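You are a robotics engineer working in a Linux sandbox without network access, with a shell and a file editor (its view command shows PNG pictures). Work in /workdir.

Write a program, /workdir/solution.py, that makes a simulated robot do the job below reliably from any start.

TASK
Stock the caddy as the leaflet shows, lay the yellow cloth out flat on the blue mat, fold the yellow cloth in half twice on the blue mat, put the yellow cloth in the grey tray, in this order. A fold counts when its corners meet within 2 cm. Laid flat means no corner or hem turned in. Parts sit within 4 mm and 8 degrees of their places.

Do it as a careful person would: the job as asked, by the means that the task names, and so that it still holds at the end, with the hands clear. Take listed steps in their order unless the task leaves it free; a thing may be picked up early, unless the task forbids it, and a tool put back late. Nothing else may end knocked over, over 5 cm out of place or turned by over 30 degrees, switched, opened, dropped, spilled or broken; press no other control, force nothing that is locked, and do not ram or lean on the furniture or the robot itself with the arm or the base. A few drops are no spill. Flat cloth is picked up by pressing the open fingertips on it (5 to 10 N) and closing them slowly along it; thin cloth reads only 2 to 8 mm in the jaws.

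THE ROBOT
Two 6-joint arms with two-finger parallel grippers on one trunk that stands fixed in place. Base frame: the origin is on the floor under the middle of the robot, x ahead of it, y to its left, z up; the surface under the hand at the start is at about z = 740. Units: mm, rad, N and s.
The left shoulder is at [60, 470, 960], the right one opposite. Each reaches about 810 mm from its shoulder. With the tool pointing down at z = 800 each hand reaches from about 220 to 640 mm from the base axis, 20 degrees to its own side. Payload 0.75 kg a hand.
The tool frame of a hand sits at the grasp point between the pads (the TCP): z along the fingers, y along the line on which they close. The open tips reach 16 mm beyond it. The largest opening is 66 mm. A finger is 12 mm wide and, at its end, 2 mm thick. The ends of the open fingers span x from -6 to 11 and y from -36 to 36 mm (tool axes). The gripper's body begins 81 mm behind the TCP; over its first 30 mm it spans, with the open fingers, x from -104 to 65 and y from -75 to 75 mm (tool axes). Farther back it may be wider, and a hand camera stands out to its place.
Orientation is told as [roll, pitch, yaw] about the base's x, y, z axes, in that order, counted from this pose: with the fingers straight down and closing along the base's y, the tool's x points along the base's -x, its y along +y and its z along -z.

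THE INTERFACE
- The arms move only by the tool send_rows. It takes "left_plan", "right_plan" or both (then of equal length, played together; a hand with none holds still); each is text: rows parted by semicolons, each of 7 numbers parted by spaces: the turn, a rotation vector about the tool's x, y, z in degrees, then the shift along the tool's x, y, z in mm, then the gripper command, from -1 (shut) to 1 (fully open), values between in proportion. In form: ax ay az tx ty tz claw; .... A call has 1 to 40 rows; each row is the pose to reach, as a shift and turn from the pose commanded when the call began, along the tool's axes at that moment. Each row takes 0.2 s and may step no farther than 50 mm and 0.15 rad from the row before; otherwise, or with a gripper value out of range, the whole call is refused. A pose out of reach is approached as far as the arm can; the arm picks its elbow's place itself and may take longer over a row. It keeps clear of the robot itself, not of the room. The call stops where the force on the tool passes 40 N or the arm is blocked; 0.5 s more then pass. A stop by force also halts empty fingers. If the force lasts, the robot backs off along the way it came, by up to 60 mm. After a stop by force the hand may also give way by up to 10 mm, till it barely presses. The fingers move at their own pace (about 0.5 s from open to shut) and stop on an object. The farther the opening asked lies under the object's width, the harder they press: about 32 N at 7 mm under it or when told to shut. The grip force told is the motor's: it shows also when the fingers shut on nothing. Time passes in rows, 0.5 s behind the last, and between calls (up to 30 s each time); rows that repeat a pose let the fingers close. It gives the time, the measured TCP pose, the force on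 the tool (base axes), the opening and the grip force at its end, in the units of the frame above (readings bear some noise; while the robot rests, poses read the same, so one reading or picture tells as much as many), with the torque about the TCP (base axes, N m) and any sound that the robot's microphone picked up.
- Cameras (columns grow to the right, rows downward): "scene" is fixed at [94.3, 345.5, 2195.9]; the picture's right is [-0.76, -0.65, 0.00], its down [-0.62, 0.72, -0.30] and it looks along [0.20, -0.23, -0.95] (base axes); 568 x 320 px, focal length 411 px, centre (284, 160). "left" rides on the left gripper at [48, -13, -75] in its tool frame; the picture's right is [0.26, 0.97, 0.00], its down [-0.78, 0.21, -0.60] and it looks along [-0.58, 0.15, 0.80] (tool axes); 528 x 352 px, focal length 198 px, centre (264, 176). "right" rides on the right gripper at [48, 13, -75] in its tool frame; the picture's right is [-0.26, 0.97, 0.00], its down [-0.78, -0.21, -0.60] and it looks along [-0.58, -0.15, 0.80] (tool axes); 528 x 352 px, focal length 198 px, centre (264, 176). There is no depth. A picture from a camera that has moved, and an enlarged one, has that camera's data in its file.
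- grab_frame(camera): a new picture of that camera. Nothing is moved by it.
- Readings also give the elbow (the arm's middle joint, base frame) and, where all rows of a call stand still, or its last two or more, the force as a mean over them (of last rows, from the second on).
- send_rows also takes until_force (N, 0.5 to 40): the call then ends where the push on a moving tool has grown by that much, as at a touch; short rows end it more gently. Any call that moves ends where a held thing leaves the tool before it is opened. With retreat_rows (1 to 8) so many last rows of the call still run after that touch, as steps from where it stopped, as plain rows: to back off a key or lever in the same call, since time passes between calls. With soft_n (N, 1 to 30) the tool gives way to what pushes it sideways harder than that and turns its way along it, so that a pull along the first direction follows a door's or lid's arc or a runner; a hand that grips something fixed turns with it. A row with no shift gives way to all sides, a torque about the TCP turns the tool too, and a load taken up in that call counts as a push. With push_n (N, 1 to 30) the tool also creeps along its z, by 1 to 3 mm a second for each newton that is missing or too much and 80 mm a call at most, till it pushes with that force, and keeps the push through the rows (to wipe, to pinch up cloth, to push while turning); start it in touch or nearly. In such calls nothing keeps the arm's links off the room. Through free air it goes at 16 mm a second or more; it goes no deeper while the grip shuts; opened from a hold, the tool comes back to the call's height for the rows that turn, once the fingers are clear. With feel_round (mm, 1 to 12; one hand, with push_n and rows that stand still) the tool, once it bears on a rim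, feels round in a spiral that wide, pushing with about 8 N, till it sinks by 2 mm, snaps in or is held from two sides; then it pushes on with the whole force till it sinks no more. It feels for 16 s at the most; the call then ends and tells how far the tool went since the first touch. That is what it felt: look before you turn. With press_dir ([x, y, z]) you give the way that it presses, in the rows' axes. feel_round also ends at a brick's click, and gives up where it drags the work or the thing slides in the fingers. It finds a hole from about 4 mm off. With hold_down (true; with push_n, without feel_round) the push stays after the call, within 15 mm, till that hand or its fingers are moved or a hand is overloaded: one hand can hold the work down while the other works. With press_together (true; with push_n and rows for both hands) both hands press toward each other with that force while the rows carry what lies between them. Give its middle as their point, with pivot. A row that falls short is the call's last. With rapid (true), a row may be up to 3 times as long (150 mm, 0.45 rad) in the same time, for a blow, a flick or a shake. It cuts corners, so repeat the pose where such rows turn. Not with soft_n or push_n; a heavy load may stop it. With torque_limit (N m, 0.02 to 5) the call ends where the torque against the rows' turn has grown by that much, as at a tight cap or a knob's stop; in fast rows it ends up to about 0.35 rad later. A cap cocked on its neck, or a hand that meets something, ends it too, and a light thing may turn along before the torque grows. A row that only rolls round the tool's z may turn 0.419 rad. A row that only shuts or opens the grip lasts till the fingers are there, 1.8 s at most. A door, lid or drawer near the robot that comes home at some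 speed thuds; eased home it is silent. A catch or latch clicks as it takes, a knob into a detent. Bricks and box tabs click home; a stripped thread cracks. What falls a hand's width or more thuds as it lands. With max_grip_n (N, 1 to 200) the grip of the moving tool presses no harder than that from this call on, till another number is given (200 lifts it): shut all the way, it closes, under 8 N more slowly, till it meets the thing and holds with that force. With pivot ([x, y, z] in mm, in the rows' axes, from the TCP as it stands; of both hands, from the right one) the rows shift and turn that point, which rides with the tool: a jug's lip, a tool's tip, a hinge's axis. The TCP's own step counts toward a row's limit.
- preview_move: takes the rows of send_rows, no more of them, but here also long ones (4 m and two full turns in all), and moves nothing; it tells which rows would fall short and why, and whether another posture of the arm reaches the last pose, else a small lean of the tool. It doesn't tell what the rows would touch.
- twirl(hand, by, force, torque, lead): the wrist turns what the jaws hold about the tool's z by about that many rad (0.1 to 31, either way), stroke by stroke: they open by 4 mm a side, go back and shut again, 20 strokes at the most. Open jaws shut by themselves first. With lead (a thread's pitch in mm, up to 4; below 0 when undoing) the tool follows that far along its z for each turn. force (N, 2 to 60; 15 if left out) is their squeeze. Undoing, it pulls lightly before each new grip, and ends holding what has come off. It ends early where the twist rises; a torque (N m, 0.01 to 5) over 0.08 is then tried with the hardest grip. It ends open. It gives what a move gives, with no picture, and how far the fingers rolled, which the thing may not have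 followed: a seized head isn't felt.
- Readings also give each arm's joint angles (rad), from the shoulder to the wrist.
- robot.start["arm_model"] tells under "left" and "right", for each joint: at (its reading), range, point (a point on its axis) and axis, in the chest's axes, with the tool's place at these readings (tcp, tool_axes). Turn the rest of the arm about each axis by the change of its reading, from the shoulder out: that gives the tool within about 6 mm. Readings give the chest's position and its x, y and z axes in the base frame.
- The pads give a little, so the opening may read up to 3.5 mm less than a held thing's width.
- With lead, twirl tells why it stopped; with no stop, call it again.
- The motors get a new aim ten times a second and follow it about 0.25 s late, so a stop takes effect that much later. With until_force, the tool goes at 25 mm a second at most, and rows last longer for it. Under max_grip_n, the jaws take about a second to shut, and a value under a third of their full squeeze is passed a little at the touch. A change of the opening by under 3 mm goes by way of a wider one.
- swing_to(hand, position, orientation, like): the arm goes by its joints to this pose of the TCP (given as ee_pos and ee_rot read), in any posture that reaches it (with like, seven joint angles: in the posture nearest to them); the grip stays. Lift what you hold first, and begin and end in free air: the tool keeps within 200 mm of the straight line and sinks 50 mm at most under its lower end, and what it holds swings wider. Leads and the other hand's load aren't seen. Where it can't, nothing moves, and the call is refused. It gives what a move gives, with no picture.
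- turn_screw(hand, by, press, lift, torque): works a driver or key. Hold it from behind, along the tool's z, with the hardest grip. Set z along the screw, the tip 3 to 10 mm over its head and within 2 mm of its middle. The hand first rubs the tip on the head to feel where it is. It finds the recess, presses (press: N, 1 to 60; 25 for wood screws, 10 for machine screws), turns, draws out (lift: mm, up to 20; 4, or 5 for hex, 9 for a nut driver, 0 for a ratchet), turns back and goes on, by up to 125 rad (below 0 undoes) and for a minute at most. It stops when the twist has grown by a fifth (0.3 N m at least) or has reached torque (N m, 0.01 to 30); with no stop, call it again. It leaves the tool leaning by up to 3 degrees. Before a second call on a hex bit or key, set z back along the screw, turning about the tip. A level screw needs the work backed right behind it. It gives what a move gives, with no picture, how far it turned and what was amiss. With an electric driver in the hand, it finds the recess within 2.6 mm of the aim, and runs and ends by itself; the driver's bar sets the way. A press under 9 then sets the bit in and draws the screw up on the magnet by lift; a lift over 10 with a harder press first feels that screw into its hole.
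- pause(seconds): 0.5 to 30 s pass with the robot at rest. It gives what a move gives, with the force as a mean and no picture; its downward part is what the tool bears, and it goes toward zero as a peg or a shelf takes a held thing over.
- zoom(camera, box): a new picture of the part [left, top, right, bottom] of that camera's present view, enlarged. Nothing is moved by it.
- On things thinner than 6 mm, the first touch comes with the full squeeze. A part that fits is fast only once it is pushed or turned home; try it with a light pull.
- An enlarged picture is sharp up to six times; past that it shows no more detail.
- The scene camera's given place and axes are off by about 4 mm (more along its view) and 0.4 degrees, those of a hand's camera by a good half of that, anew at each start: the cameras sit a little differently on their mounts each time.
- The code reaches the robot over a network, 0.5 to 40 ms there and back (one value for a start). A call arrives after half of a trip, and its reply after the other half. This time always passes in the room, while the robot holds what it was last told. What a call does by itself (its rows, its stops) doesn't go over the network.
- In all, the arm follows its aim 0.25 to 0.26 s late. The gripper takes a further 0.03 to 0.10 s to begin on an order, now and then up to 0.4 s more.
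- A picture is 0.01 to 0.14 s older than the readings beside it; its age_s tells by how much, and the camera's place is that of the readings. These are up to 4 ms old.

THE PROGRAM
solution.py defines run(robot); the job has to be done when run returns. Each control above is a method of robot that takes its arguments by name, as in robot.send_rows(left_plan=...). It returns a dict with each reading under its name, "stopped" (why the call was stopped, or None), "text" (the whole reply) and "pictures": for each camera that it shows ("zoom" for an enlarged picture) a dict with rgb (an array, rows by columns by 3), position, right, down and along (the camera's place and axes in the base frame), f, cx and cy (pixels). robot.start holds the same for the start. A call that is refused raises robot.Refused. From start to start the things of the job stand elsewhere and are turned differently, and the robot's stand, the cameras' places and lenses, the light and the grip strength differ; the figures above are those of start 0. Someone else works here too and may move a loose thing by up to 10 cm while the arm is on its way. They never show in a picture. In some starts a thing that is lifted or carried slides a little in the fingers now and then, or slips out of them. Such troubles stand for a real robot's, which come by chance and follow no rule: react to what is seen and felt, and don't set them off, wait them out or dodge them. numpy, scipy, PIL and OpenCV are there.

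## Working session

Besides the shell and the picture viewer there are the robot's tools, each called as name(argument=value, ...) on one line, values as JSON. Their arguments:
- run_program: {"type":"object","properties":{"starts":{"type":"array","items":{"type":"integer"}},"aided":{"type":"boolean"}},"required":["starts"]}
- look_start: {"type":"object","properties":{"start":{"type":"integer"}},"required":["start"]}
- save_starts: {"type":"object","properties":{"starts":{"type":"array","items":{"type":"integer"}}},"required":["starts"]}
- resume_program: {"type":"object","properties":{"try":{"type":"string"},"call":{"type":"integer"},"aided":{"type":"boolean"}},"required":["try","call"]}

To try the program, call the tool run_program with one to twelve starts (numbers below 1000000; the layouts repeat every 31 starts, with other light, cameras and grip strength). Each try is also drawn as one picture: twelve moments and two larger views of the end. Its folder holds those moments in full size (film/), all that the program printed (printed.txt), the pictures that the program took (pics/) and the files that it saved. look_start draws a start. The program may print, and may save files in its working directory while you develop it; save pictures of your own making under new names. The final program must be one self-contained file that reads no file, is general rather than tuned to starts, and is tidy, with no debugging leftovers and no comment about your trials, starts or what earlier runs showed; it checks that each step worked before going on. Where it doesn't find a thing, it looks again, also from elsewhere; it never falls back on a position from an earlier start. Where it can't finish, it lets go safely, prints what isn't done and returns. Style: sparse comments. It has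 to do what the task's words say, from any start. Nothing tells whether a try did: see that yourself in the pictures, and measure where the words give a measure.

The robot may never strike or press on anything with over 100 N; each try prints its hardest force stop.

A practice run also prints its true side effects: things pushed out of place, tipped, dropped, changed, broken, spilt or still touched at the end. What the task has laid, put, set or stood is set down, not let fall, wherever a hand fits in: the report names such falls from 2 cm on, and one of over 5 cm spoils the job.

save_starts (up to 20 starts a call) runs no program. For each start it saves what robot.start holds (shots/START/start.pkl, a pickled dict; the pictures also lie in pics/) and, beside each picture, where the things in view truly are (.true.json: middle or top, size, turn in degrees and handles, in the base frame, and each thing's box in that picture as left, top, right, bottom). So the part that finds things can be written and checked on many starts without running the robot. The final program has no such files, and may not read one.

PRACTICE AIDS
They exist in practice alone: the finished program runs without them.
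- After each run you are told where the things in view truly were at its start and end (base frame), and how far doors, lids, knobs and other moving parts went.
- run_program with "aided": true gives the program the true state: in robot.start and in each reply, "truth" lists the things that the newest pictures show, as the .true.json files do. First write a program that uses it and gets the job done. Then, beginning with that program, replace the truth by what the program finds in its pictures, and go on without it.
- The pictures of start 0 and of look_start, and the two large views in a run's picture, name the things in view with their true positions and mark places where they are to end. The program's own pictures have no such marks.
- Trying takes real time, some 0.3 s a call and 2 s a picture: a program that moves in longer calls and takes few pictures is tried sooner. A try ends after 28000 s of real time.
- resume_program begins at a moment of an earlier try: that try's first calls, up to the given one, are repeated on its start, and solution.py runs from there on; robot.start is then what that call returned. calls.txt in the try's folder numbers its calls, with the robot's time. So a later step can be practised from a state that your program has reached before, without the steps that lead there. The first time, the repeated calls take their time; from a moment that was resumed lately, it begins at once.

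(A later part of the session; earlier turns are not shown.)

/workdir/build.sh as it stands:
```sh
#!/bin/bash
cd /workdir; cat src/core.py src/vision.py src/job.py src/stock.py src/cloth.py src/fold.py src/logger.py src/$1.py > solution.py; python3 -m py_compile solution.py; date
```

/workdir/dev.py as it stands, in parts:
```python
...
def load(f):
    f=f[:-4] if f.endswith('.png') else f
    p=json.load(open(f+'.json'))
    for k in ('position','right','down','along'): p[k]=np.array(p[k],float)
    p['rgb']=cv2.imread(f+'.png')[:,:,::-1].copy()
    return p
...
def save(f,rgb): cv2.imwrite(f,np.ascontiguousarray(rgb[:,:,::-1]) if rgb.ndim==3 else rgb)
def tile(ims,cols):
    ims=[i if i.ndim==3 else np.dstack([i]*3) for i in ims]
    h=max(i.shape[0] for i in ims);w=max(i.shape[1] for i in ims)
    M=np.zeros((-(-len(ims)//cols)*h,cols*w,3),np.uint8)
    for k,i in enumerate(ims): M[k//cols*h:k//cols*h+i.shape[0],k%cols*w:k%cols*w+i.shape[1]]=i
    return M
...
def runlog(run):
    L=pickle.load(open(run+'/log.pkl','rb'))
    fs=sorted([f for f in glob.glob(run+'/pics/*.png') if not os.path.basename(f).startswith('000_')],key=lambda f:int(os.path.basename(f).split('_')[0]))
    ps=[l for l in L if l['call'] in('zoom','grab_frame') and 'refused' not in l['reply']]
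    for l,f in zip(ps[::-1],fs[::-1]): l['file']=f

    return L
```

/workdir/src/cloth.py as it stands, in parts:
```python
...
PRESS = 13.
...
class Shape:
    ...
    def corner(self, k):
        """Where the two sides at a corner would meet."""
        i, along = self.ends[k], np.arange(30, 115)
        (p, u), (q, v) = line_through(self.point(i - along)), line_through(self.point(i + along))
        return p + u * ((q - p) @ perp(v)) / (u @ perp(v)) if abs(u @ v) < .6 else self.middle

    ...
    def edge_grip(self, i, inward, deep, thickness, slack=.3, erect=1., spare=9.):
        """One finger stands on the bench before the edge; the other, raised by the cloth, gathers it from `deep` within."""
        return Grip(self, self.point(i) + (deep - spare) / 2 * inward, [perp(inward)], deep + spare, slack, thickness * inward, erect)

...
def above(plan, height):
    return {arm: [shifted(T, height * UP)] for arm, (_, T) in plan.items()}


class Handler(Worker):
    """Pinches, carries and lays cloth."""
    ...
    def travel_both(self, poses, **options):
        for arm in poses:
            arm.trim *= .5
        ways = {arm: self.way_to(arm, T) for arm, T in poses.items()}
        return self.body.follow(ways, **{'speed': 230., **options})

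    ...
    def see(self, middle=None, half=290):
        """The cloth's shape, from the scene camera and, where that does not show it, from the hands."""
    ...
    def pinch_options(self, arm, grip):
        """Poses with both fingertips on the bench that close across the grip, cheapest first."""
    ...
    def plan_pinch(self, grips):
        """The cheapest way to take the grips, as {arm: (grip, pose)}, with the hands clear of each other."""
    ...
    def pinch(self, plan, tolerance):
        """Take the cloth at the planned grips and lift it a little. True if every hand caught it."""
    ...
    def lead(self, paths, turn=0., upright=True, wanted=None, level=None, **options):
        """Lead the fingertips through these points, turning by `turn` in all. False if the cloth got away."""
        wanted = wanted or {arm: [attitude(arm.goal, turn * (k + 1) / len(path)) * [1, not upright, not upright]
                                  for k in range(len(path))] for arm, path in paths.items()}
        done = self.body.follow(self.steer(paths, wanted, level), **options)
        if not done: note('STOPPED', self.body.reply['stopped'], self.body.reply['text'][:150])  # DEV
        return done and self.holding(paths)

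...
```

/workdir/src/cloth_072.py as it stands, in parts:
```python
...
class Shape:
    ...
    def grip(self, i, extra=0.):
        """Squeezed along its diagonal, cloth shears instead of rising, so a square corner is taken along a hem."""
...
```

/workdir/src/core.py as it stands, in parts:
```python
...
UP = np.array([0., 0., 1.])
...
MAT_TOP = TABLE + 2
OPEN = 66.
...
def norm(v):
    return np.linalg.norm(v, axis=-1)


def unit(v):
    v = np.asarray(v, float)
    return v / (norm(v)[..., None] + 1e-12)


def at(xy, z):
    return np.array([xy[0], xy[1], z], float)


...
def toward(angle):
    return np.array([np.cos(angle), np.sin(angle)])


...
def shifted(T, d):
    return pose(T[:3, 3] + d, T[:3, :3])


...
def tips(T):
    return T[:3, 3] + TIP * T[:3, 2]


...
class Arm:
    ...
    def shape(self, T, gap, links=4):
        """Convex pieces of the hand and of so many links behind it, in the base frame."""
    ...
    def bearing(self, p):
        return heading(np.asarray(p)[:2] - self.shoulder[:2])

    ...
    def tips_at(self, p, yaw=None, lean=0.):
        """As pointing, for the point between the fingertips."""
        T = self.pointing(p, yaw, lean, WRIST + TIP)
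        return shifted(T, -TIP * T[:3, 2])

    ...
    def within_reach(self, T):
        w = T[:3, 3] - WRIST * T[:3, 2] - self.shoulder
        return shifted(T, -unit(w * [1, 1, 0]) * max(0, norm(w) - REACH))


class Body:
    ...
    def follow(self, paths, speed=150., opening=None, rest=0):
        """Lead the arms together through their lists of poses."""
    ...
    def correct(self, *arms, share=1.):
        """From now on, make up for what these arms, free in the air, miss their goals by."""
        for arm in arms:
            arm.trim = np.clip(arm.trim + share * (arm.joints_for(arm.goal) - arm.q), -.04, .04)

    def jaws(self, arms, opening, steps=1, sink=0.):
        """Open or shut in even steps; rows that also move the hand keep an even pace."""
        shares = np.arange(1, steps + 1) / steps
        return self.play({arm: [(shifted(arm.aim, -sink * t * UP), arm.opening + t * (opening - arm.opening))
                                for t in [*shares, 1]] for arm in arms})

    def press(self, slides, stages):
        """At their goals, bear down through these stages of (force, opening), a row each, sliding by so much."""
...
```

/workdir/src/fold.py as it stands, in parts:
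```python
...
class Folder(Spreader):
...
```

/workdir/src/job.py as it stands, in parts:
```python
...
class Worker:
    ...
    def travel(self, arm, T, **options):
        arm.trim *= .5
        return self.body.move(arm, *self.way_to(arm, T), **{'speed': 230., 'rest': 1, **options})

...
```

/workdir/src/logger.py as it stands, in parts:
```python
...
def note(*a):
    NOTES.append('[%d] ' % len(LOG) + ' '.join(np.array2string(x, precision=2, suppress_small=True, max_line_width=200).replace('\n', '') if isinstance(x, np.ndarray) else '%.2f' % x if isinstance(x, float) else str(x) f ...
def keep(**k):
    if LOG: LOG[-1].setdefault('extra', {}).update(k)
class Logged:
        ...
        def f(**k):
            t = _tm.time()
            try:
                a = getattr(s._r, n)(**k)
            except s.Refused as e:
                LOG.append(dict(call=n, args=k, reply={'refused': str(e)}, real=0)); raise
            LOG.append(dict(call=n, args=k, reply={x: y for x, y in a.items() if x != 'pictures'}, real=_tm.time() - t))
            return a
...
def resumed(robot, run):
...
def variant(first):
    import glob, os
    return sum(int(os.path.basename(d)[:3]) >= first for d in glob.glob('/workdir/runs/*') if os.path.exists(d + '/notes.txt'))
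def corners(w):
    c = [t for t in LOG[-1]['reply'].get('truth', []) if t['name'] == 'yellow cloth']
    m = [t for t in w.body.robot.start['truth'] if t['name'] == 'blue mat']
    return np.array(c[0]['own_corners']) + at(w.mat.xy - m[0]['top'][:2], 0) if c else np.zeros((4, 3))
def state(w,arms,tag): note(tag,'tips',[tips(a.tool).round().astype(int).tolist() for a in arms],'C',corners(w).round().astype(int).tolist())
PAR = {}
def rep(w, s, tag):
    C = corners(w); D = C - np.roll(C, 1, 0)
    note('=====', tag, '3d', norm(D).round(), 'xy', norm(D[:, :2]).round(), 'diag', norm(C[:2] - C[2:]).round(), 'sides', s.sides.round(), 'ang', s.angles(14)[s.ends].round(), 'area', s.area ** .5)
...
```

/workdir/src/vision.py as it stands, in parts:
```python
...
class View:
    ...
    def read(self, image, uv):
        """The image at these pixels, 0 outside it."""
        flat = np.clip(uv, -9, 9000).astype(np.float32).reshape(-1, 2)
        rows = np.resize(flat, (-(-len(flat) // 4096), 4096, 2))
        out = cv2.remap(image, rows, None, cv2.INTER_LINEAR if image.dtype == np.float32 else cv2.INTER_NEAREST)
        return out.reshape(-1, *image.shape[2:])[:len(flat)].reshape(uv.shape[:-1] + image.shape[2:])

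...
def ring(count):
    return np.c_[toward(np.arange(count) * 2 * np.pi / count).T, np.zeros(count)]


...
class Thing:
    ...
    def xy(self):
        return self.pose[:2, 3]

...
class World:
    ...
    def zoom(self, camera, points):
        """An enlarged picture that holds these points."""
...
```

```bash
cd /workdir && cat > f1.py <<'EOF'
from dev import *
import sys,re,pickle
f3=lambda v:','.join('%d'%round(x) for x in v)
nm=np.linalg.norm
for d in sorted(sum([glob.glob('runs/'+a+'*') for a in sys.argv[1:]],[])):
    N=open(d+'/notes.txt').read().split('\n');last='';on=0
    for k,l in enumerate(N):
        w=l.split()
        if len(w)<2: continue
        if w[1]=='cloth': C=np.array([[int(v) for v in x.split()] for x in re.findall(r'\[([^\[\]]*)\]',l)[1:5]])
        if w[1]=='PAR': par=' '.join(w[2:])
        if w[1]=='steer': off=l.split('end')[1]
        if w[1] in('up','hang','end') and 'C [' in l:
            T,c=[np.array(eval(x)) for x in l.split('tips ')[1].split(' C ')]
            if len(T)<2 or nm(T[0]-T[1])<170: continue
            if w[1]=='up':
                a,b=[nm(c-t,axis=1).argmin() for t in T];order=[a,b,(a+2)%4,(b+2)%4];on=1
                print('\n',d[5:],w[0],par,'abcd'[b],'flatT',int(nm(C[a]-C[b])),'B',int(nm(C[order[2]]-C[order[3]])),end='')
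            y=T[1]-T[0];y=y*[1,1,0]/nm(y[:2]);R=np.array([y,[-y[1],y[0],0],[0,0,1]])
            if w[1]!='hang':print(' |',w[1],'span',int(nm(T[0]-T[1])),'w1',f3((c[a]-T[0])@R.T),'w2',f3((c[b]-T[1])@R.T),off if w[1]=='end' else '',end='')
        if on and '===== fold1' in l: on=0;print(' | after',f3((C[a]-T[0])@R.T),f3((C[b]-T[1])@R.T),'T',int(nm(C[a]-C[b])),'B',int(nm(C[order[2]]-C[order[3]])),end='')
EOF
python3 f1.py 079; cat > cu.py <<'EOF'
from dev import *
import sys
ims=[]
for d in sorted(sum([glob.glob('runs/'+a+'*') for a in sys.argv[1:]],[])):
    L=runlog(d);ks=[i for i,l in enumerate(L) if 'close' in l.get('extra',{})]
    for j,i in enumerate(ks):
        if j+1<len(ks) and ks[j+1]-i<5 or j and i-ks[j-1]<5:
            p=load(L[i]['file'])['rgb'];p=cv2.resize(p,(250,int(250*p.shape[0]/p.shape[1])),interpolation=cv2.INTER_AREA)
            cv2.putText(p,d[-2:]+':%d'%(i+1),(3,16),0,.5,(255,0,0),2);ims.append(p)
save('v/a.png',tile(ims,6))
EOF
python3 cu.py 079
```

```text
 079_start64 [382] 0.00 17 0 18 c flatT 266 B 284 | up span 230 w1 -19,1,-2 w2 13,0,8  | end span 232 w1 -16,-2,-2 w2 8,6,10  [[3, -2, -4], [5, 8, -19]] | after -16,-15,-5 10,-24,-1 T 258 B 281
 079_start64 [504] 0.25 27 0 18 c flatT 274 B 271 | up span 244 w1 -19,1,2 w2 16,0,-1  | end span 237 w1 -16,-4,6 w2 16,7,2  [[3, -21, 10], [10, -9, -16]] | after -16,-36,-22 22,-10,-20 T 277 B 278
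 079_start72 [291] 0.25 27 0 34 a flatT 283 B 276 | up span 215 w1 -17,-12,-3 w2 32,-10,4  | end span 210 w1 -16,-14,-7 w2 28,0,16  [[6, -19, -4], [21, -6, -15]] | after -25,-25,-25 24,-43,-20 T 260 B 283
 079_start73 [318] 0.00 17 0 18 c flatT 270 B 279 | up span 238 w1 -18,-2,0 w2 5,1,4  | end span 233 w1 -16,-3,-6 w2 4,4,6  [[11, -4, -13], [4, 15, -27]] | after -18,-12,-11 6,-18,0 T 258 B 281
 079_start73 [463] 0.00 27 0 34 d flatT 273 B 267 | up span 208 w1 -35,-4,-4 w2 25,-3,9  | end span 201 w1 -29,-8,-12 w2 18,6,23  [[6, -5, -26], [5, 14, -26]] | after -33,-17,-23 32,-28,-15 T 267 B 279
 079_start74 [433] 0.00 17 0 18 b flatT 278 B 276 | up span 241 w1 -19,1,-4 w2 0,0,21  | end span 243 w1 -17,1,-13 w2 -6,0,19  [[-7, -17, -22], [7, 5, -23]] | after -19,7,-8 -3,-10,13 T 260 B 274
 079_start74 [689] 0.00 17 0 18 b flatT 270 B 258 | up span 243 w1 -18,0,-5 w2 7,0,1  | end span 239 w1 -16,-3,-13 w2 9,6,2  [[0, -7, -23], [0, 5, -15]] | after -17,-24,-14 8,-9,-20 T 265 B 271
 079_start75 [296] 0.00 17 6 34 b flatT 283 B 278 | up span 209 w1 -34,1,-2 w2 25,-11,0  | end span 213 w1 -13,-12,-4 w2 24,1,10  [[-2, -6, -21], [11, 2, -10]] | after -28,-23,-10 27,-19,-18 T 268 B 276
 079_start75 [437] 0.00 27 0 34 c flatT 283 B 270 | up span 216 w1 -31,-9,-3 w2 33,-2,3  | end span 213 w1 -28,-19,-8 w2 30,3,15  [[26, -3, -20], [6, 2, -12]] | after -32,-33,-23 33,-22,-18 T 278 B 266
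 079_start81 [346] 0.00 27 0 18 a flatT 281 B 281 | up span 247 w1 -17,0,-3 w2 17,1,1  | end span 246 w1 -15,-5,1 w2 17,8,4  [[5, -19, 6], [0, 3, -12]] | after -13,-27,-18 15,-26,-27 T 274 B 283
 079_start81 [509] 0.25 17 6 34 a flatT 278 B 267 | up span 212 w1 -31,-2,0 w2 20,-14,8  | end span 211 w1 -28,-9,2 w2 13,5,19  [[7, -18, -3], [17, -6, -14]] | after -29,-14,-11 21,-24,2 T 262 B 274
 079_start94 [374] 0.00 27 0 18 b flatT 275 B 275 | up span 248 w1 -19,2,-5 w2 -1,2,19  | end span 243 w1 -16,-2,-10 w2 -1,4,20  [[0, -6, -18], [12, 4, -21]] | after -20,-19,-23 8,-22,-9 T 271 B 277
 079_start94 [507] 0.25 17 6 18 a flatT 278 B 266 | up span 238 w1 -19,1,-5 w2 12,2,-3  | end span 234 w1 -17,-4,-4 w2 11,11,5  [[1, -15, -2], [24, 11, -34]] | after -24,-13,-14 16,-15,-4 T 274 B 273
```

View /workdir/v/a.png

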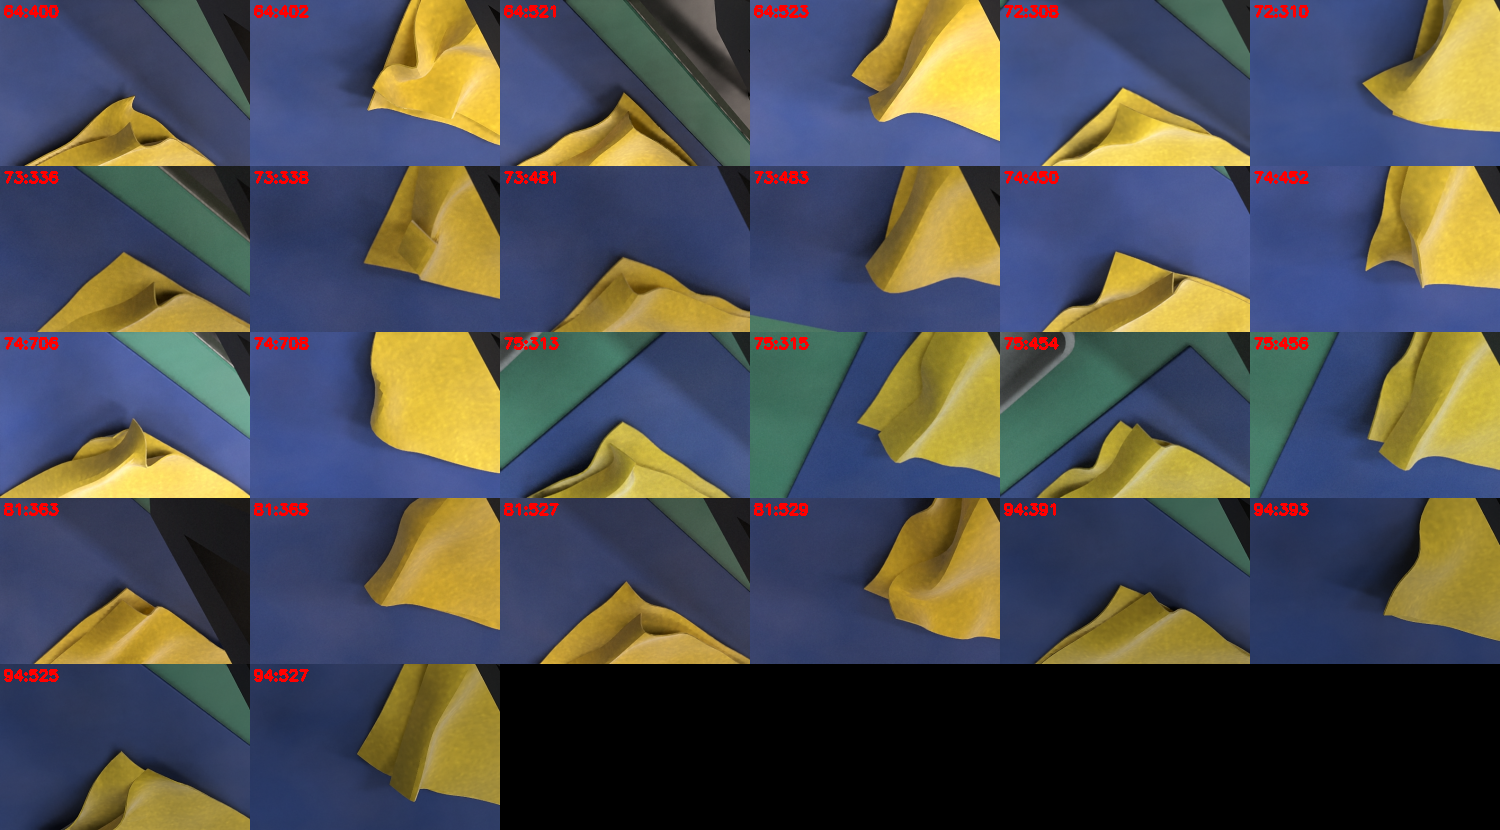

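```bash
cd /workdir
python3 fd.py 074 076 079 | grep -o '>> fold2.*\|##.*fold1 [^ ]* [^ ]*' | sed 's/ [.0-9]* [0-9]* [0-9] [0-9]* T-tip.*>>//' | cut -c1-150; for d in runs/05[6-9]* runs/06* runs/070*; do echo $d $(grep -B3 '===== fold2' $d/notes.txt | grep ' cloth ' | tail -1 | cut -c1-100); done; python3 -c "import mujoco" ; python3 -c "import numba"; which gcc g++ cc; nproc
```

```text
>> fold2 -2,-11,-1 7,0,-4 B1-B2 3,5,-1 MAX 11
## 65 .25 26 T-tip -20,2,5 5,3,2 tip-B 26,23,19 -5,27,10 Bmoved 10 -17 >> fold1 10,-20,-2 4,10,6
>> fold2 -3,-26,9 7,-5,4 B1-B2 -4,30,-5 MAX 30
## 68 .00 36 STOPPED None T-tip 5,4,14 11,5,15 tip-B 20,7,30 7,8,31 Bmoved -1 -1 >> fold1 18,-19,21 20,-18,23
>> fold2 15,-17,27 9,10,-15 B1-B2 7,21,-12 MAX 35
## 70 .00 36 T-tip -13,0,19 16,10,3 tip-B 21,21,20 -11,34,20 Bmoved 10 -17 >> fold1 17,-14,7 10,18,-8
>> fold2 3,-15,16 13,-8,2 B1-B2 -2,29,0 MAX 29
## 64 fold1 9,6,6 -14,-6,4
>> fold2 4,0,10 21,-33,0 B1-B2 10,-40,3 MAX 41
## 64 fold1 5,10,0 4,9,4
>> fold2 5,10,0 4,9,4 B1-B2 -278,1,3 MAX 278
>> fold2 5,10,0 4,9,4 B1-B2 -278,1,3 MAX 278
## 72 fold1 7,4,1 -14,-20,2
>> fold2 -37,-39,1 144,-230,3 B1-B2 96,-64,-3 MAX 271
## 73 fold1 1,19,4 -22,3,15
>> fold2 -1,5,11 30,-18,11 B1-B2 4,-6,3 MAX 36
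## 73 fold1 8,7,-2 -3,-5,8
>> fold2 9,-8,13 18,26,-17 B1-B2 -7,17,-7 MAX 35
## 74 fold1 -9,25,6 -23,11,22
>> fold2 -18,17,9 56,-18,0 B1-B2 36,-15,6 MAX 58
## 74 fold1 -10,4,-7 -16,-6,0
>> fold2 -4,2,-8 32,-18,1 B1-B2 10,4,3 MAX 36
## 75 fold1 11,3,3 3,12,0
>> fold2 -73,-106,-8 75,-67,12 B1-B2 97,91,6 MAX 133
## 75 fold1 -5,6,2 7,9,-3
>> fold2 -8,0,-4 49,-72,0 B1-B2 71,-67,4 MAX 97
## 81 fold1 6,3,1 -3,-9,1
>> fold2 -52,-27,2 48,-153,4 B1-B2 129,-124,1 MAX 178
## 81 fold1 6,16,5 -6,10,20
>> fold2 23,-3,-9 -3,3,3 B1-B2 89,-75,16 MAX 140
## 94 .00 27 0 18 STOPPED stopped in row 4 T-tip -16,-1,-10 -1,4,20 tip-B 14,26,15 -20,11,23 Bmoved 0 -4 >> fold1 -6,12,1 -12,-10,15
>> fold2 -6,7,-1 37,-21,-1 B1-B2 10,-2,1 MAX 42
## 94 fold1 0,16,0 1,14,12
>> fold2 -8,21,-5 32,-42,7 B1-B2 28,-39,5 MAX 53
runs/056_start45 [23] cloth [[ 524 -101 757] [ 516 -108 751] [ 521 -115 743] [ 502 -102 757]] 0.26 762.00 area 14
runs/057_start45 [16] cloth [[ 282 -99 746] [ 546 -101 768] [ 542 -114 743] [ 281 -104 746]] 0.49 768.00 area 19
runs/058_start45 [26] cloth [[482 -99 760] [534 -83 747] [540 -97 743] [427 1 747]] 0.25 773.00 area 138.69 [115 5
runs/059_start45 [47] cloth [[ 546 -139 762] [ 552 -121 745] [ 549 -125 743] [ 445 -19 753]] 0.26 768.00 area 14
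runs/060_start45 [24] cloth [[ 232 104 745] [ 244 -166 743] [ 523 -156 753] [ 496 124 743]] 0.93 755.00 area 27
runs/061_start45 [61] cloth [[ 555 -92 754] [ 517 -91 743] [ 533 -106 743] [ 529 -70 764]] 0.27 764.00 area 14
runs/062_start45 [55] cloth [[525 -89 747] [557 -91 743] [556 -96 743] [440 42 753]] 0.22 777.00 area 131.86 [157 3
runs/063_start45 [57] cloth [[567 -80 757] [533 -96 746] [536 -78 743] [405 50 759]] 0.29 772.00 area 149.86 [208 3
runs/064_start45 [55] cloth [[541 -60 759] [524 -77 747] [529 -91 743] [374 47 743]] 0.27 773.00 area 145.14 [199 2
runs/065_start45
runs/066_start45
runs/067_start45 [27] cloth [[ 529 -97 770] [ 508 -95 744] [ 515 -111 743] [ 510 -91 774]] 0.26 774.00 area 14
runs/068_start45 [27] cloth [[ 460 -88 760] [ 511 -95 744] [ 517 -111 743] [ 443 -90 747]] 0.25 775.00 area 13
runs/069_start45 [27] cloth [[ 533 -127 750] [ 508 -111 743] [ 515 -126 743] [ 502 -109 777]] 0.27 777.00 area 14
runs/070_start45 [23] cloth [[ 229 -78 744] [ 499 -86 745] [ 506 -103 743] [ 226 -79 743]] 0.49 758.00 area 19
2Traceback (most recent call last):
  File "<string>", line 1, in <module>
    import numba
ModuleNotFoundError: No module named 'numba'
which: no gcc in (/usr/local/sbin:/usr/local/bin:/usr/sbin:/usr/bin:/sbin:/bin)
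which: no g++ in (/usr/local/sbin:/usr/local/bin:/usr/sbin:/usr/bin:/sbin:/bin)
which: no cc in (/usr/local/sbin:/usr/local/bin:/usr/sbin:/usr/bin:/sbin:/bin)
```

```bash
cd /workdir && python3 -c "import mujoco;print(mujoco.__version__)"; python3 - <<'EOF'
import pickle
L=pickle.load(open('/workdir/runs/074_start45/log.pkl','rb'))
for l in L[::-1]:
    c=[t for t in l['reply'].get('truth',[]) if t['name']=='yellow cloth']
    if c: print(c[0]);break
EOF
grep -n "up\|hang\|mid\|end\|corners\|steer\|site\|plan" runs/079_start94/notes.txt | sed -n '/^[0-9]*:\[39[0-9]\]/,/\[42[0-9]\]/p' | cut -c1-220
```

```text
3.10.0
{'name': 'yellow cloth', 'centre': [451.0, -18.0, 748.0], 'corners': [[379.0, -81.0, 746.0], [514.0, -89.0, 756.0], [524.0, 52.0, 744.0], [396.0, 65.0, 743.0]], 'top_z': 779.0, 'own_corners': [[379.0, -81.0, 746.0], [385.0, -75.0, 744.0], [378.0, -75.0, 748.0], [381.0, -70.0, 747.0]], 'lies_open': 0.25}
376:[393] plan 13.67 [('left', [328.0, 1.0], 0, 23, 47), ('right', [328.0, -97.0], 8, 5, 47)]
380:[402] up tips [[327, -1, 771], [329, -97, 765]] C [[329, -115, 769], [567, -111, 757], [578, -100, 744], [325, -117, 764]]
382:[403] site 1.48 [412.76  -7.47] 0.00
383:[403] steer room [60, 60] apart 31.97 short [0, 0] end [[0, 0, 0], [0, 0, 0]]
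384:[404] hang tips [[238, 39, 1023], [236, -57, 1016]] C [[236, -75, 1020], [252, -71, 766], [240, -66, 750], [233, -76, 1014]]
385:[404] steer room [60, 60] apart 29.47 short [0, 0] end [[-1, -4, -2], [0, 0, 1]]
386:[405] steer room [60, 60] apart 36.05 short [0, 0] end [[0, 0, 0], [0, 6, 0]]
387:[406] mid tips [[483, 43, 853], [482, -52, 852]] C [[481, -70, 854], [353, -93, 743], [318, -74, 743], [479, -70, 847]]
388:[409] corners [[319.0, 33.0], [317.0, -75.0]] guess [[342.  61.] [342. -76.]] 102 ['left', 'right']
389:[409] steer room [60, 60] apart 35.18 short [0, 0] end [[1, 0, 19], [-5, 0, 15]]
390:[410] mid tips [[403, 42, 824], [400, -56, 822]] C [[399, -74, 826], [353, -94, 743], [318, -74, 743], [395, -73, 822]]
391:[413] corners [[318.0, 33.0], [317.0, -75.0]] guess [[319.  33.] [317. -75.]] 100 ['left', 'right']
392:[413] steer room [60, 60] apart 34.66 short [0, 0] end [[1, 0, 0], [0, 0, 0]]
393:[414] end tips [[349, 43, 771], [348, -54, 771]] C [[347, -72, 775], [351, -94, 743], [314, -74, 743], [343, -72, 770]]
402:[427] steer room [60] apart  short [0] end [[1, 26, -29]]
```

```bash
cd /workdir && cat > mid.py <<'EOF'
from dev import *
import sys
ims=[]
for a in sys.argv[1:]:
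    d,n=a.split(':');d=glob.glob('runs/'+d+'*')[0];L=runlog(d);n=int(n)
    for i in range(n-3,n):
        p=load(L[i]['file'])['rgb']
        if i==n-3: h,w=p.shape[:2];p=cv2.resize(p[h//5:-h//5,w//4:-w//4],(480,352),interpolation=cv2.INTER_CUBIC)
        cv2.putText(p,d[-2:]+':%d'%(i+1),(3,16),0,.5,(255,0,0),2);ims.append(p)
save('v/a.png',tile(ims,3))
EOF
grep -h "corners \[\[" runs/079_start{75,64,73}/notes.txt | cut -c1-100; python3 mid.py 079_start94:409 079_start75:471 079_start64:418
```

```text
[302] corners [[281.0, -116.0], [565.0, -106.0]] guess [[ 257. -106.] [ 541. -106.]] 104 ['left']
[306] corners [[281.0, -112.0], [565.0, -115.0]] guess [[ 281. -116.] [ 565. -106.]] 135 []
[331] corners [[292.0, 67.0], [328.0, -43.0]] guess [[341.  56.] [341. -66.]] 149 ['left']
[335] corners [[274.0, 63.0], [298.0, -49.0]] guess [[292.  67.] [328. -43.]] 75 ['left']
[443] corners [[269.0, -116.0], [543.0, -103.0]] guess [[ 258. -106.] [ 541. -106.]] 108 ['left', 'r
[447] corners [[267.0, -116.0], [540.0, -107.0]] guess [[ 269. -116.] [ 543. -103.]] 114 ['left']
[471] corners [[304.0, 13.0], [365.0, -130.0]] guess [[341.  62.] [341. -72.]] 126 ['left', 'right']
[475] corners [[308.0, 5.0], [369.0, -138.0]] guess [[ 304.   13.] [ 365. -130.]] 130 ['left']
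[388] corners [[261.0, -98.0], [538.0, -103.0]] guess [[ 262. -102.] [ 539. -102.]] 212 ['left', 'ri
[392] corners [[261.0, -100.0], [537.0, -101.0]] guess [[ 261.  -98.] [ 538. -103.]] 74 ['left', 'ri
[418] corners [[314.0, 65.0], [312.0, -81.0]] guess [[342.  56.] [342. -70.]] 128 ['left', 'right']
[422] corners [[322.0, 63.0], [300.0, -79.0]] guess [[314.  65.] [312. -81.]] 132 []
[510] corners [[243.0, -98.0], [523.0, -120.0]] guess [[ 264. -102.] [ 536. -102.]] 166 ['left', 'ri
[514] corners [[243.0, -99.0], [520.0, -121.0]] guess [[ 243.  -98.] [ 523. -120.]] 137 ['left', 'ri
[324] corners [[302.0, -109.0], [579.0, -111.0]] guess [[311. -98.] [592. -98.]] 102 ['left', 'right
[328] corners [[300.0, -113.0], [577.0, -109.0]] guess [[ 302. -109.] [ 579. -111.]] 78 ['left']
[354] corners [[318.0, 36.0], [331.0, -94.0]] guess [[345.  56.] [345. -75.]] 117 ['left']
[358] corners [[318.0, 33.0], [331.0, -97.0]] guess [[318.  36.] [331. -94.]] 117 ['left']
[469] corners [[343.0, -108.0], [612.0, -100.0]] guess [[314. -98.] [589. -98.]] 107 ['left', 'right
[473] corners [[350.0, -110.0], [617.0, -85.0]] guess [[ 343. -108.] [ 612. -100.]] 92 ['right']
[499] corners [[313.0, 7.0], [348.0, -108.0]] guess [[345.  56.] [345. -75.]] 110 ['left', 'right']
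[503] corners [[309.0, 3.0], [350.0, -109.0]] guess [[ 313.    7.] [ 348. -108.]] 109 ['left', 'righ
```

View /workdir/v/a.png

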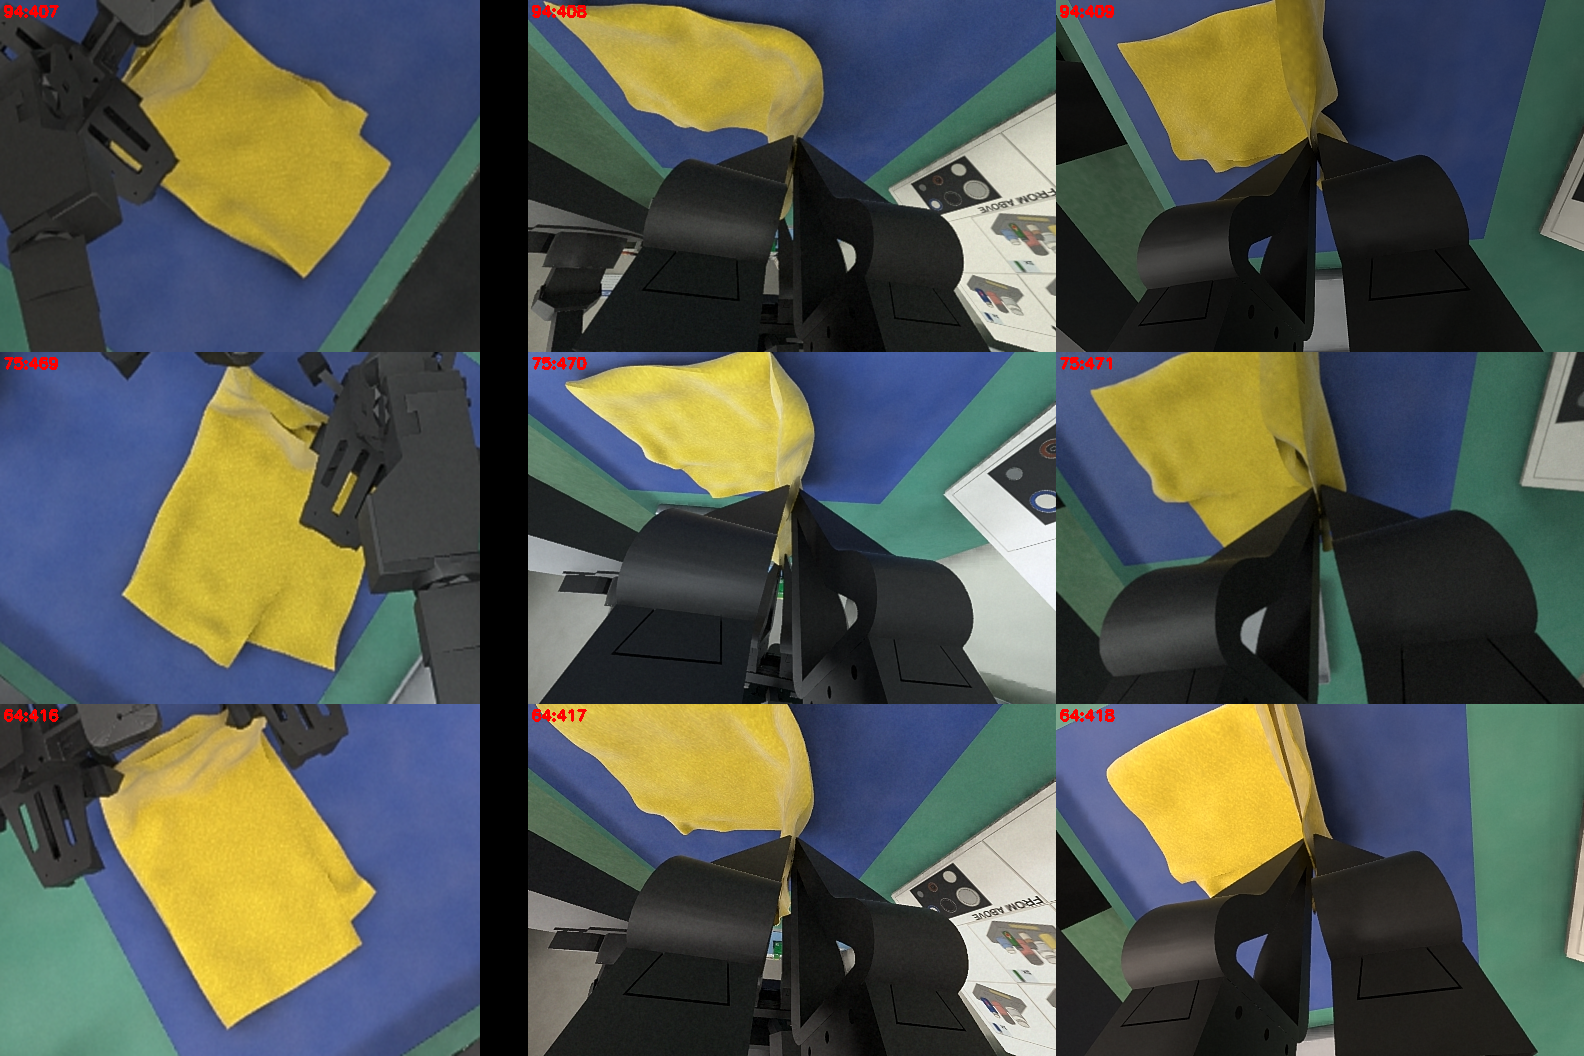

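```bash
cd /workdir && cat > src/exp22.py <<'EOF'
BASE=dict(slope=0.,z=28,shake=.65,rounds=9,wing=18,lag=4)
def tell(w,a,tag,pic=True):
    C=corners(w)-tips(a.tool);k=norm(C).argsort()[:2]
    note(tag,'tip',tips(a.tool).round(),'gap',[x.gap for x in w.body.arms.values()],C[np.sort(k)].round().astype(int).tolist())
    if pic: w.zoom(a.side,tips(a.tool)+ring(8)*45);keep(close=tag)
@logged
def run(robot):
    PAR.update(BASE)
    b,w,alt=resumed(robot,'079_start75');f=Folder(b,w);R=b.right
    for fwd,rise,more,drop in ((30,22,0,15),(35,32,0,22),(22,26,8,18)):
        s=f.see();way=unit([1,-1,-1,1]@s.quad)
        plan=f.plan_pinch([s.edge_grip(s.ends[1]+16,way,41,6,.15,2),s.edge_grip(s.ends[2]-22,way,41,6,.15,3)])
        f.travel_both({a:x[0] for a,x in above(plan,28).items()},opening=50);b.correct(*plan)
        b.follow(above(plan,2),speed=60);W=at(way,0)
        b.press(dict.fromkeys(plan,0*UP),[(4,50)])
        b.press(dict.fromkeys(plan,16*W),[(4,50)]*4);tell(w,R,'push',False)
        b.follow({a:[shifted(a.goal,8*W),shifted(a.goal,(8+fwd)*W+rise*UP)] for a in plan},speed=40);tell(w,R,'rise')
        b.follow({a:[shifted(a.goal,more*W-drop*UP)] for a in plan},speed=40);tell(w,R,'drop')
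        b.jaws(plan,8,4,sink=.5);tell(w,R,'shut')
        b.jaws(plan,56,2,sink=-.5)
        b.follow({a:[shifted(a.goal,-30*W+20*UP),shifted(a.goal,-30*W+60*UP)] for a in plan},speed=80)
    s=f.see()
EOF
cat > cl.py <<'EOF'
# cl.py cols size runs : close-ups kept with keep(close=tag)
from dev import *
import sys
ims=[];S=int(sys.argv[2])
for d in sorted(sum([glob.glob('runs/'+a+'*') for a in sys.argv[3:]],[])):
    L=runlog(d)
    for i,l in enumerate(L):
        if 'close' in l.get('extra',{}):
            p=load(l['file'])['rgb'];p=cv2.resize(p,(S,int(S*p.shape[0]/p.shape[1])),interpolation=cv2.INTER_AREA);t=l['extra']['close']
            cv2.putText(p,d[-2:]+':%d '%(i+1)+(t if isinstance(t,str) else ''),(3,16),0,.5,(255,0,0),2);ims.append(p)
save('v/a.png',tile(ims,int(sys.argv[1])))
EOF
./build.sh exp22; sed -n 309,313p runs/079_start75/calls.txt
```

```text
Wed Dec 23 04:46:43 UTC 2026
309 464.1 s send_rows
310 471.1 s send_rows
311 471.1 s zoom
312 474.9 s send_rows
313 474.9 s zoom
```

resume_program(try="079_start75", call=311, aided=true)

```text
start 75: the program ran to its end; ended at 548 s after 47 calls; force stops 0; side effects: none; picture: runs/080_start75/film.png
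truly, at the start (base frame, mm): cleaning caddy middle [360.0, 319.0, 758.0], turned 120.0 degrees; alcohol dispenser middle [431.0, 597.0, 789.0], turned -103.0 degrees; flux remover can middle [525.0, 367.0, 802.0], turned 30.0 degrees; lacquer bottle middle [596.0, 516.0, 786.0], turned 160.0 degrees; swab tube middle [506.0, 296.0, 792.0], turned 72.0 degrees; flux bottle middle [621.0, 342.0, 790.0], turned 119.0 degrees; solder tube middle [465.0, 464.0, 780.0], turned 126.0 degrees; yellow cloth middle [608.0, -252.0, 756.0], its own corners [[563.0, -282.0, 741.0], [618.0, -332.0, 752.0], [685.0, -167.0, 741.0], [555.0, -216.0, 741.0]], 26% lying open; blue mat top [425.0, 60.0, 742.0], turned -90.0 degrees; clean tray top [358.0, -275.0, 744.0], turned -90.0 degrees; grey tray middle [358.0, -275.0, 750.0], turned -90.0 degrees
truly, at the end (base frame, mm): cleaning caddy middle [361.0, 319.0, 758.0], turned 120.0 degrees; alcohol dispenser middle [368.0, 253.0, 796.0], turned -158.0 degrees; flux remover can middle [333.0, 311.0, 809.0], turned -34.0 degrees; lacquer bottle middle [303.0, 362.0, 792.0], turned 100.0 degrees; swab tube middle [422.0, 287.0, 799.0], turned 111.0 degrees; flux bottle middle [387.0, 342.0, 796.0], turned -160.0 degrees; solder tube middle [358.0, 393.0, 785.0], turned 67.0 degrees; yellow cloth middle [435.0, -51.0, 745.0], its own corners [[567.0, -124.0, 743.0], [569.0, -113.0, 743.0], [379.0, -101.0, 755.0], [288.0, -108.0, 743.0]], 48% lying open; blue mat top [425.0, 60.0, 742.0], turned -90.0 degrees; clean tray top [353.0, -286.0, 744.0], turned -92.0 degrees; grey tray middle [353.0, -286.0, 750.0], turned -92.0 degrees
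```

```bash
cd /workdir; grep -v "site\|steer" runs/080_start75/notes.txt | cut -c1-170; python3 cl.py 3 440 080
```

```text
[5] cloth [[ 556 -121  743] [ 559 -109  743] [ 291 -112  748] [ 280 -115  745]] 0.49 761.00 area 195.82 [276  12 268  11]
[5] plan 15.40 [('left', [296.0, -3.0], -8, 22, 50), ('right', [299.0, -93.0], 0, 8, 50)]
[9] push tip [308. -95. 742.] gap [51.0, 49.8] [[-16, -17, 8], [-26, -21, 1]]
[10] rise tip [353. -92. 769.] gap [49.8, 49.6] [[-28, 1, 23], [-66, -14, -26]]
[12] drop tip [352. -92. 753.] gap [49.8, 49.6] [[-31, 6, 31], [-66, -12, -9]]
[14] shut tip [353. -91. 753.] gap [10.4, 7.3] [[-1, 14, 36], [-65, -9, 3]]
[19] cloth [[ 564 -123  743] [ 567 -111  743] [ 292 -101  759] [ 287 -111  743]] 0.49 768.00 area 196.02 [277  12 275  19]
[19] plan 14.55 [('left', [317.0, 1.0], 0, 23, 50), ('right', [307.0, -89.0], 0, 8, 50)]
[23] push tip [304. -93. 742.] gap [51.2, 51.0] [[-14, -14, 10], [-19, -19, 1]]
[24] rise tip [364. -91. 778.] gap [50.4, 50.1] [[-23, -2, 20], [-76, -15, -35]]
[26] drop tip [367. -89. 759.] gap [50.4, 50.1] [[1, -12, 17], [-77, -11, -10]]
[28] shut tip [367. -90. 758.] gap [8.7, 8.4] [[11, -13, 1], [-78, -15, -15]]
[33] cloth [[ 564 -123  743] [ 566 -111  743] [ 377 -103  756] [ 286 -109  743]] 0.48 778.00 area 193.47 [278  12 189  92]
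[33] plan 14.63 [('left', [341.0, 4.0], 0, 23, 50), ('right', [309.0, -89.0], 0, 8, 50)]
[37] push tip [323. -91. 742.] gap [50.4, 50.4] [[56, -12, 13], [-30, -18, 1]]
[38] rise tip [356. -89. 773.] gap [49.6, 50.4] [[20, -16, -17], [-44, -6, -2]]
[40] drop tip [363. -90. 755.] gap [49.6, 50.4] [[13, -15, 1], [-50, -4, 16]]
[42] shut tip [366. -88. 755.] gap [7.0, 9.0] [[11, -17, 1], [-52, -7, 17]]
[47] cloth [[ 565 -123  743] [ 567 -112  743] [ 377 -100  755] [ 286 -107  743]] 0.48 776.00 area 193.79 [279  11 190  92]
[47] real 135.31 cpu 3.29
```

View /workdir/v/a.png

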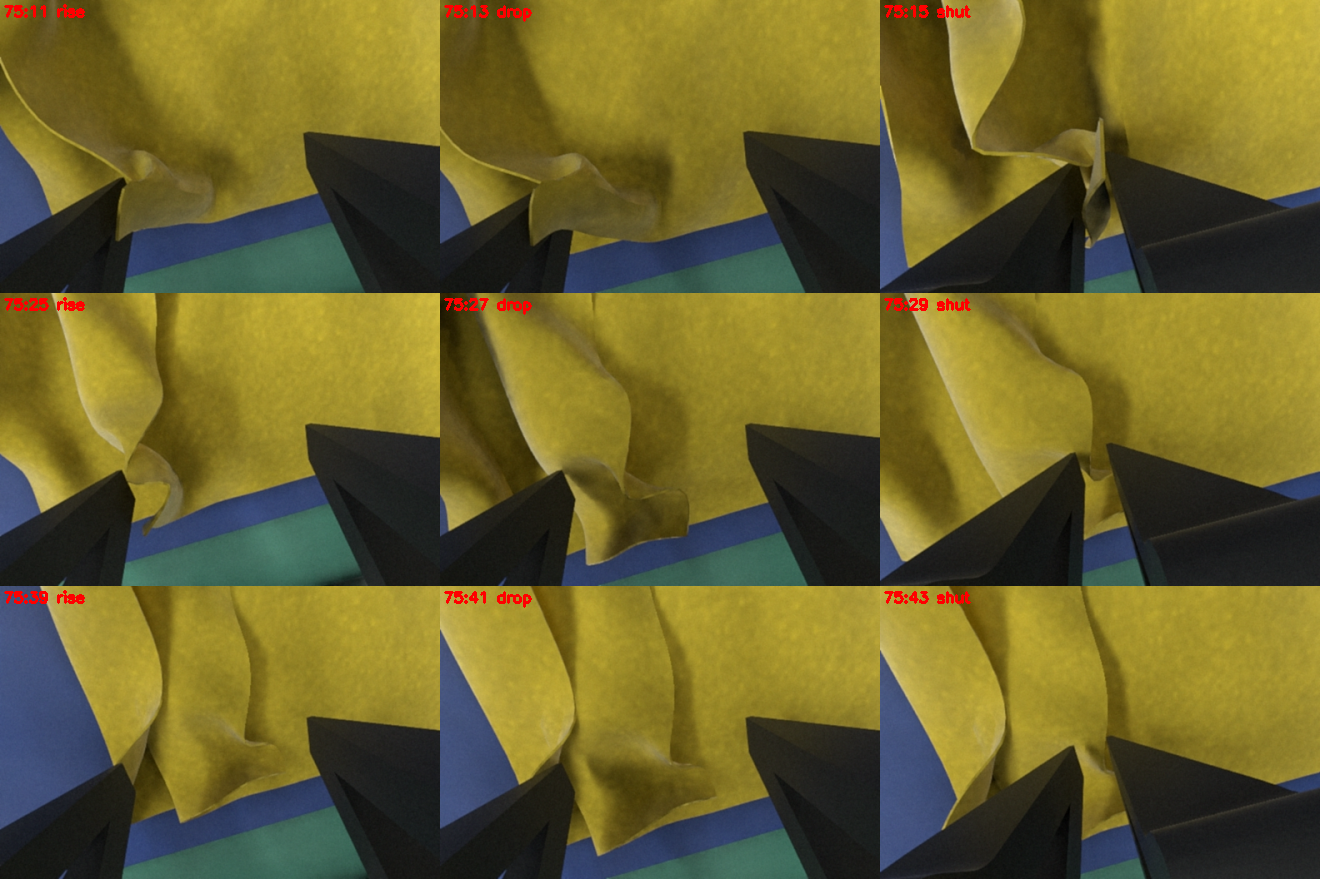

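```bash
cd /workdir
cat > src/exp23.py <<'EOF'
BASE=dict(slope=0.,z=28,shake=.65,rounds=9,wing=45,lag=0,d=34,hands=2,pin=1)
VAR=[dict(),dict(hands=1,wing=58),dict(wing=24,d=30)]
def tell(w,a,tag,pic=True):
    state(w,[a],tag)
    if pic: w.zoom(a.side,tips(a.tool)+ring(8)*60);keep(close=tag)
def closeups(f,s,ks):
    a=f.body.right
    for k in ks:
        p=s.quad[k];p=at(p-toward(a.bearing(p))*85,MAT_TOP+55)
        f.travel(a,a.tips_at(p),opening=OPEN);f.world.zoom('right',at(s.quad[k],MAT_TOP+10)+ring(8)*60);keep(close='end')
def nip(self, plan):
    body, opening = self.body, max(grip.opening for grip, _ in plan.values())
    body.follow(above(plan, 28), speed=80, opening=opening)
    body.correct(*plan)
    body.follow(above(plan, 2), speed=60)
    body.press(dict.fromkeys(plan, 0 * UP), [(PRESS / 2, opening), (PRESS, opening)])
    if not body.press({a: at(unit(g.step)*opening/2*PAR['pin'],0) for a,(g,_) in plan.items()}, [(PRESS,o) for o in np.linspace(opening,0,11)]): note('STOPPED', body.reply['stopped'])
    note('nipped', [arm.gap for arm in plan], [(tips(arm.tool) - tips(plan[arm][1])).round().tolist() for arm in plan])
@logged
def run(robot):
    PAR.update(BASE);PAR.update(VAR[variant(81)]);note(PAR);Handler.nip=nip
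    b,w,alt=resumed(robot,'079_start75');f=Folder(b,w);R=b.right
    s=f.see();way=unit([1,-1,-1,1]@s.quad)
    grips=[s.edge_grip(s.ends[1]+16,way,PAR['d'],2.2,.15,2),s.edge_grip(s.ends[2]-PAR['wing'],way,PAR['d'],2.2,.15,3)]
    plan=f.plan_pinch(grips) if PAR['hands']==2 else {R:(grips[1],f.pinch_options(R,grips[1])[0][0])}
    if not f.pinch(plan,15): return
    tell(w,R,'up');note('gaps',[a.gap for a in plan])
    far=s.corner(3)@way
    def through(*track,**o):
        return f.lead({a:[at(g.xy+(far-on-g.xy@way)*way,MAT_TOP+z) for on,z in track] for a,(g,_) in plan.items()},upright=False,**o)
    through((225,48),(190,80),(150,114),(122,122),speed=100);tell(w,R,'top')
    through(*((z+PAR['lag'],z) for z in (100,80)),level=way,speed=80);b.correct(*plan,share=.6)
    through(*((z+PAR['lag'],z) for z in (50,28)),(12,22),level=way,speed=80);tell(w,R,'end')
    b.jaws(plan,56,4,sink=-2.);tell(w,R,'open')
    b.follow({a:[a.within_reach(shifted(a.goal,45*UP))] for a in plan},speed=90)
    s=f.see();rep(w,s,'fold2');closeups(f,s,[3])
EOF
./build.sh exp23
```

```text
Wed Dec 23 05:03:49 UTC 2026
```

resume_program(try="079_start75", call=311, aided=true)

```text
start 75: the program ran to its end; ended at 489 s after 15 calls; force stops 1, the hardest at 40 N; side effects: none; picture: runs/081_start75/film.png
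truly, at the start (base frame, mm): cleaning caddy middle [360.0, 319.0, 758.0], turned 120.0 degrees; alcohol dispenser middle [431.0, 597.0, 789.0], turned -103.0 degrees; flux remover can middle [525.0, 367.0, 802.0], turned 30.0 degrees; lacquer bottle middle [596.0, 516.0, 786.0], turned 160.0 degrees; swab tube middle [506.0, 296.0, 792.0], turned 72.0 degrees; flux bottle middle [621.0, 342.0, 790.0], turned 119.0 degrees; solder tube middle [465.0, 464.0, 780.0], turned 126.0 degrees; yellow cloth middle [608.0, -252.0, 756.0], its own corners [[563.0, -282.0, 741.0], [618.0, -332.0, 752.0], [685.0, -167.0, 741.0], [555.0, -216.0, 741.0]], 26% lying open; blue mat top [425.0, 60.0, 742.0], turned -90.0 degrees; clean tray top [358.0, -275.0, 744.0], turned -90.0 degrees; grey tray middle [358.0, -275.0, 750.0], turned -90.0 degrees
truly, at the end (base frame, mm): cleaning caddy middle [361.0, 319.0, 758.0], turned 120.0 degrees; alcohol dispenser middle [368.0, 253.0, 796.0], turned -158.0 degrees; flux remover can middle [333.0, 311.0, 809.0], turned -34.0 degrees; lacquer bottle middle [303.0, 362.0, 792.0], turned 100.0 degrees; swab tube middle [422.0, 287.0, 799.0], turned 111.0 degrees; flux bottle middle [387.0, 342.0, 796.0], turned -160.0 degrees; solder tube middle [358.0, 393.0, 785.0], turned 67.0 degrees; yellow cloth middle [412.0, -50.0, 745.0], its own corners [[551.0, -117.0, 743.0], [553.0, -105.0, 744.0], [275.0, -110.0, 752.0], [270.0, -114.0, 743.0]], 48% lying open; blue mat top [425.0, 60.0, 742.0], turned -90.0 degrees; clean tray top [353.0, -286.0, 744.0], turned -92.0 degrees; grey tray middle [353.0, -286.0, 750.0], turned -92.0 degrees
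```

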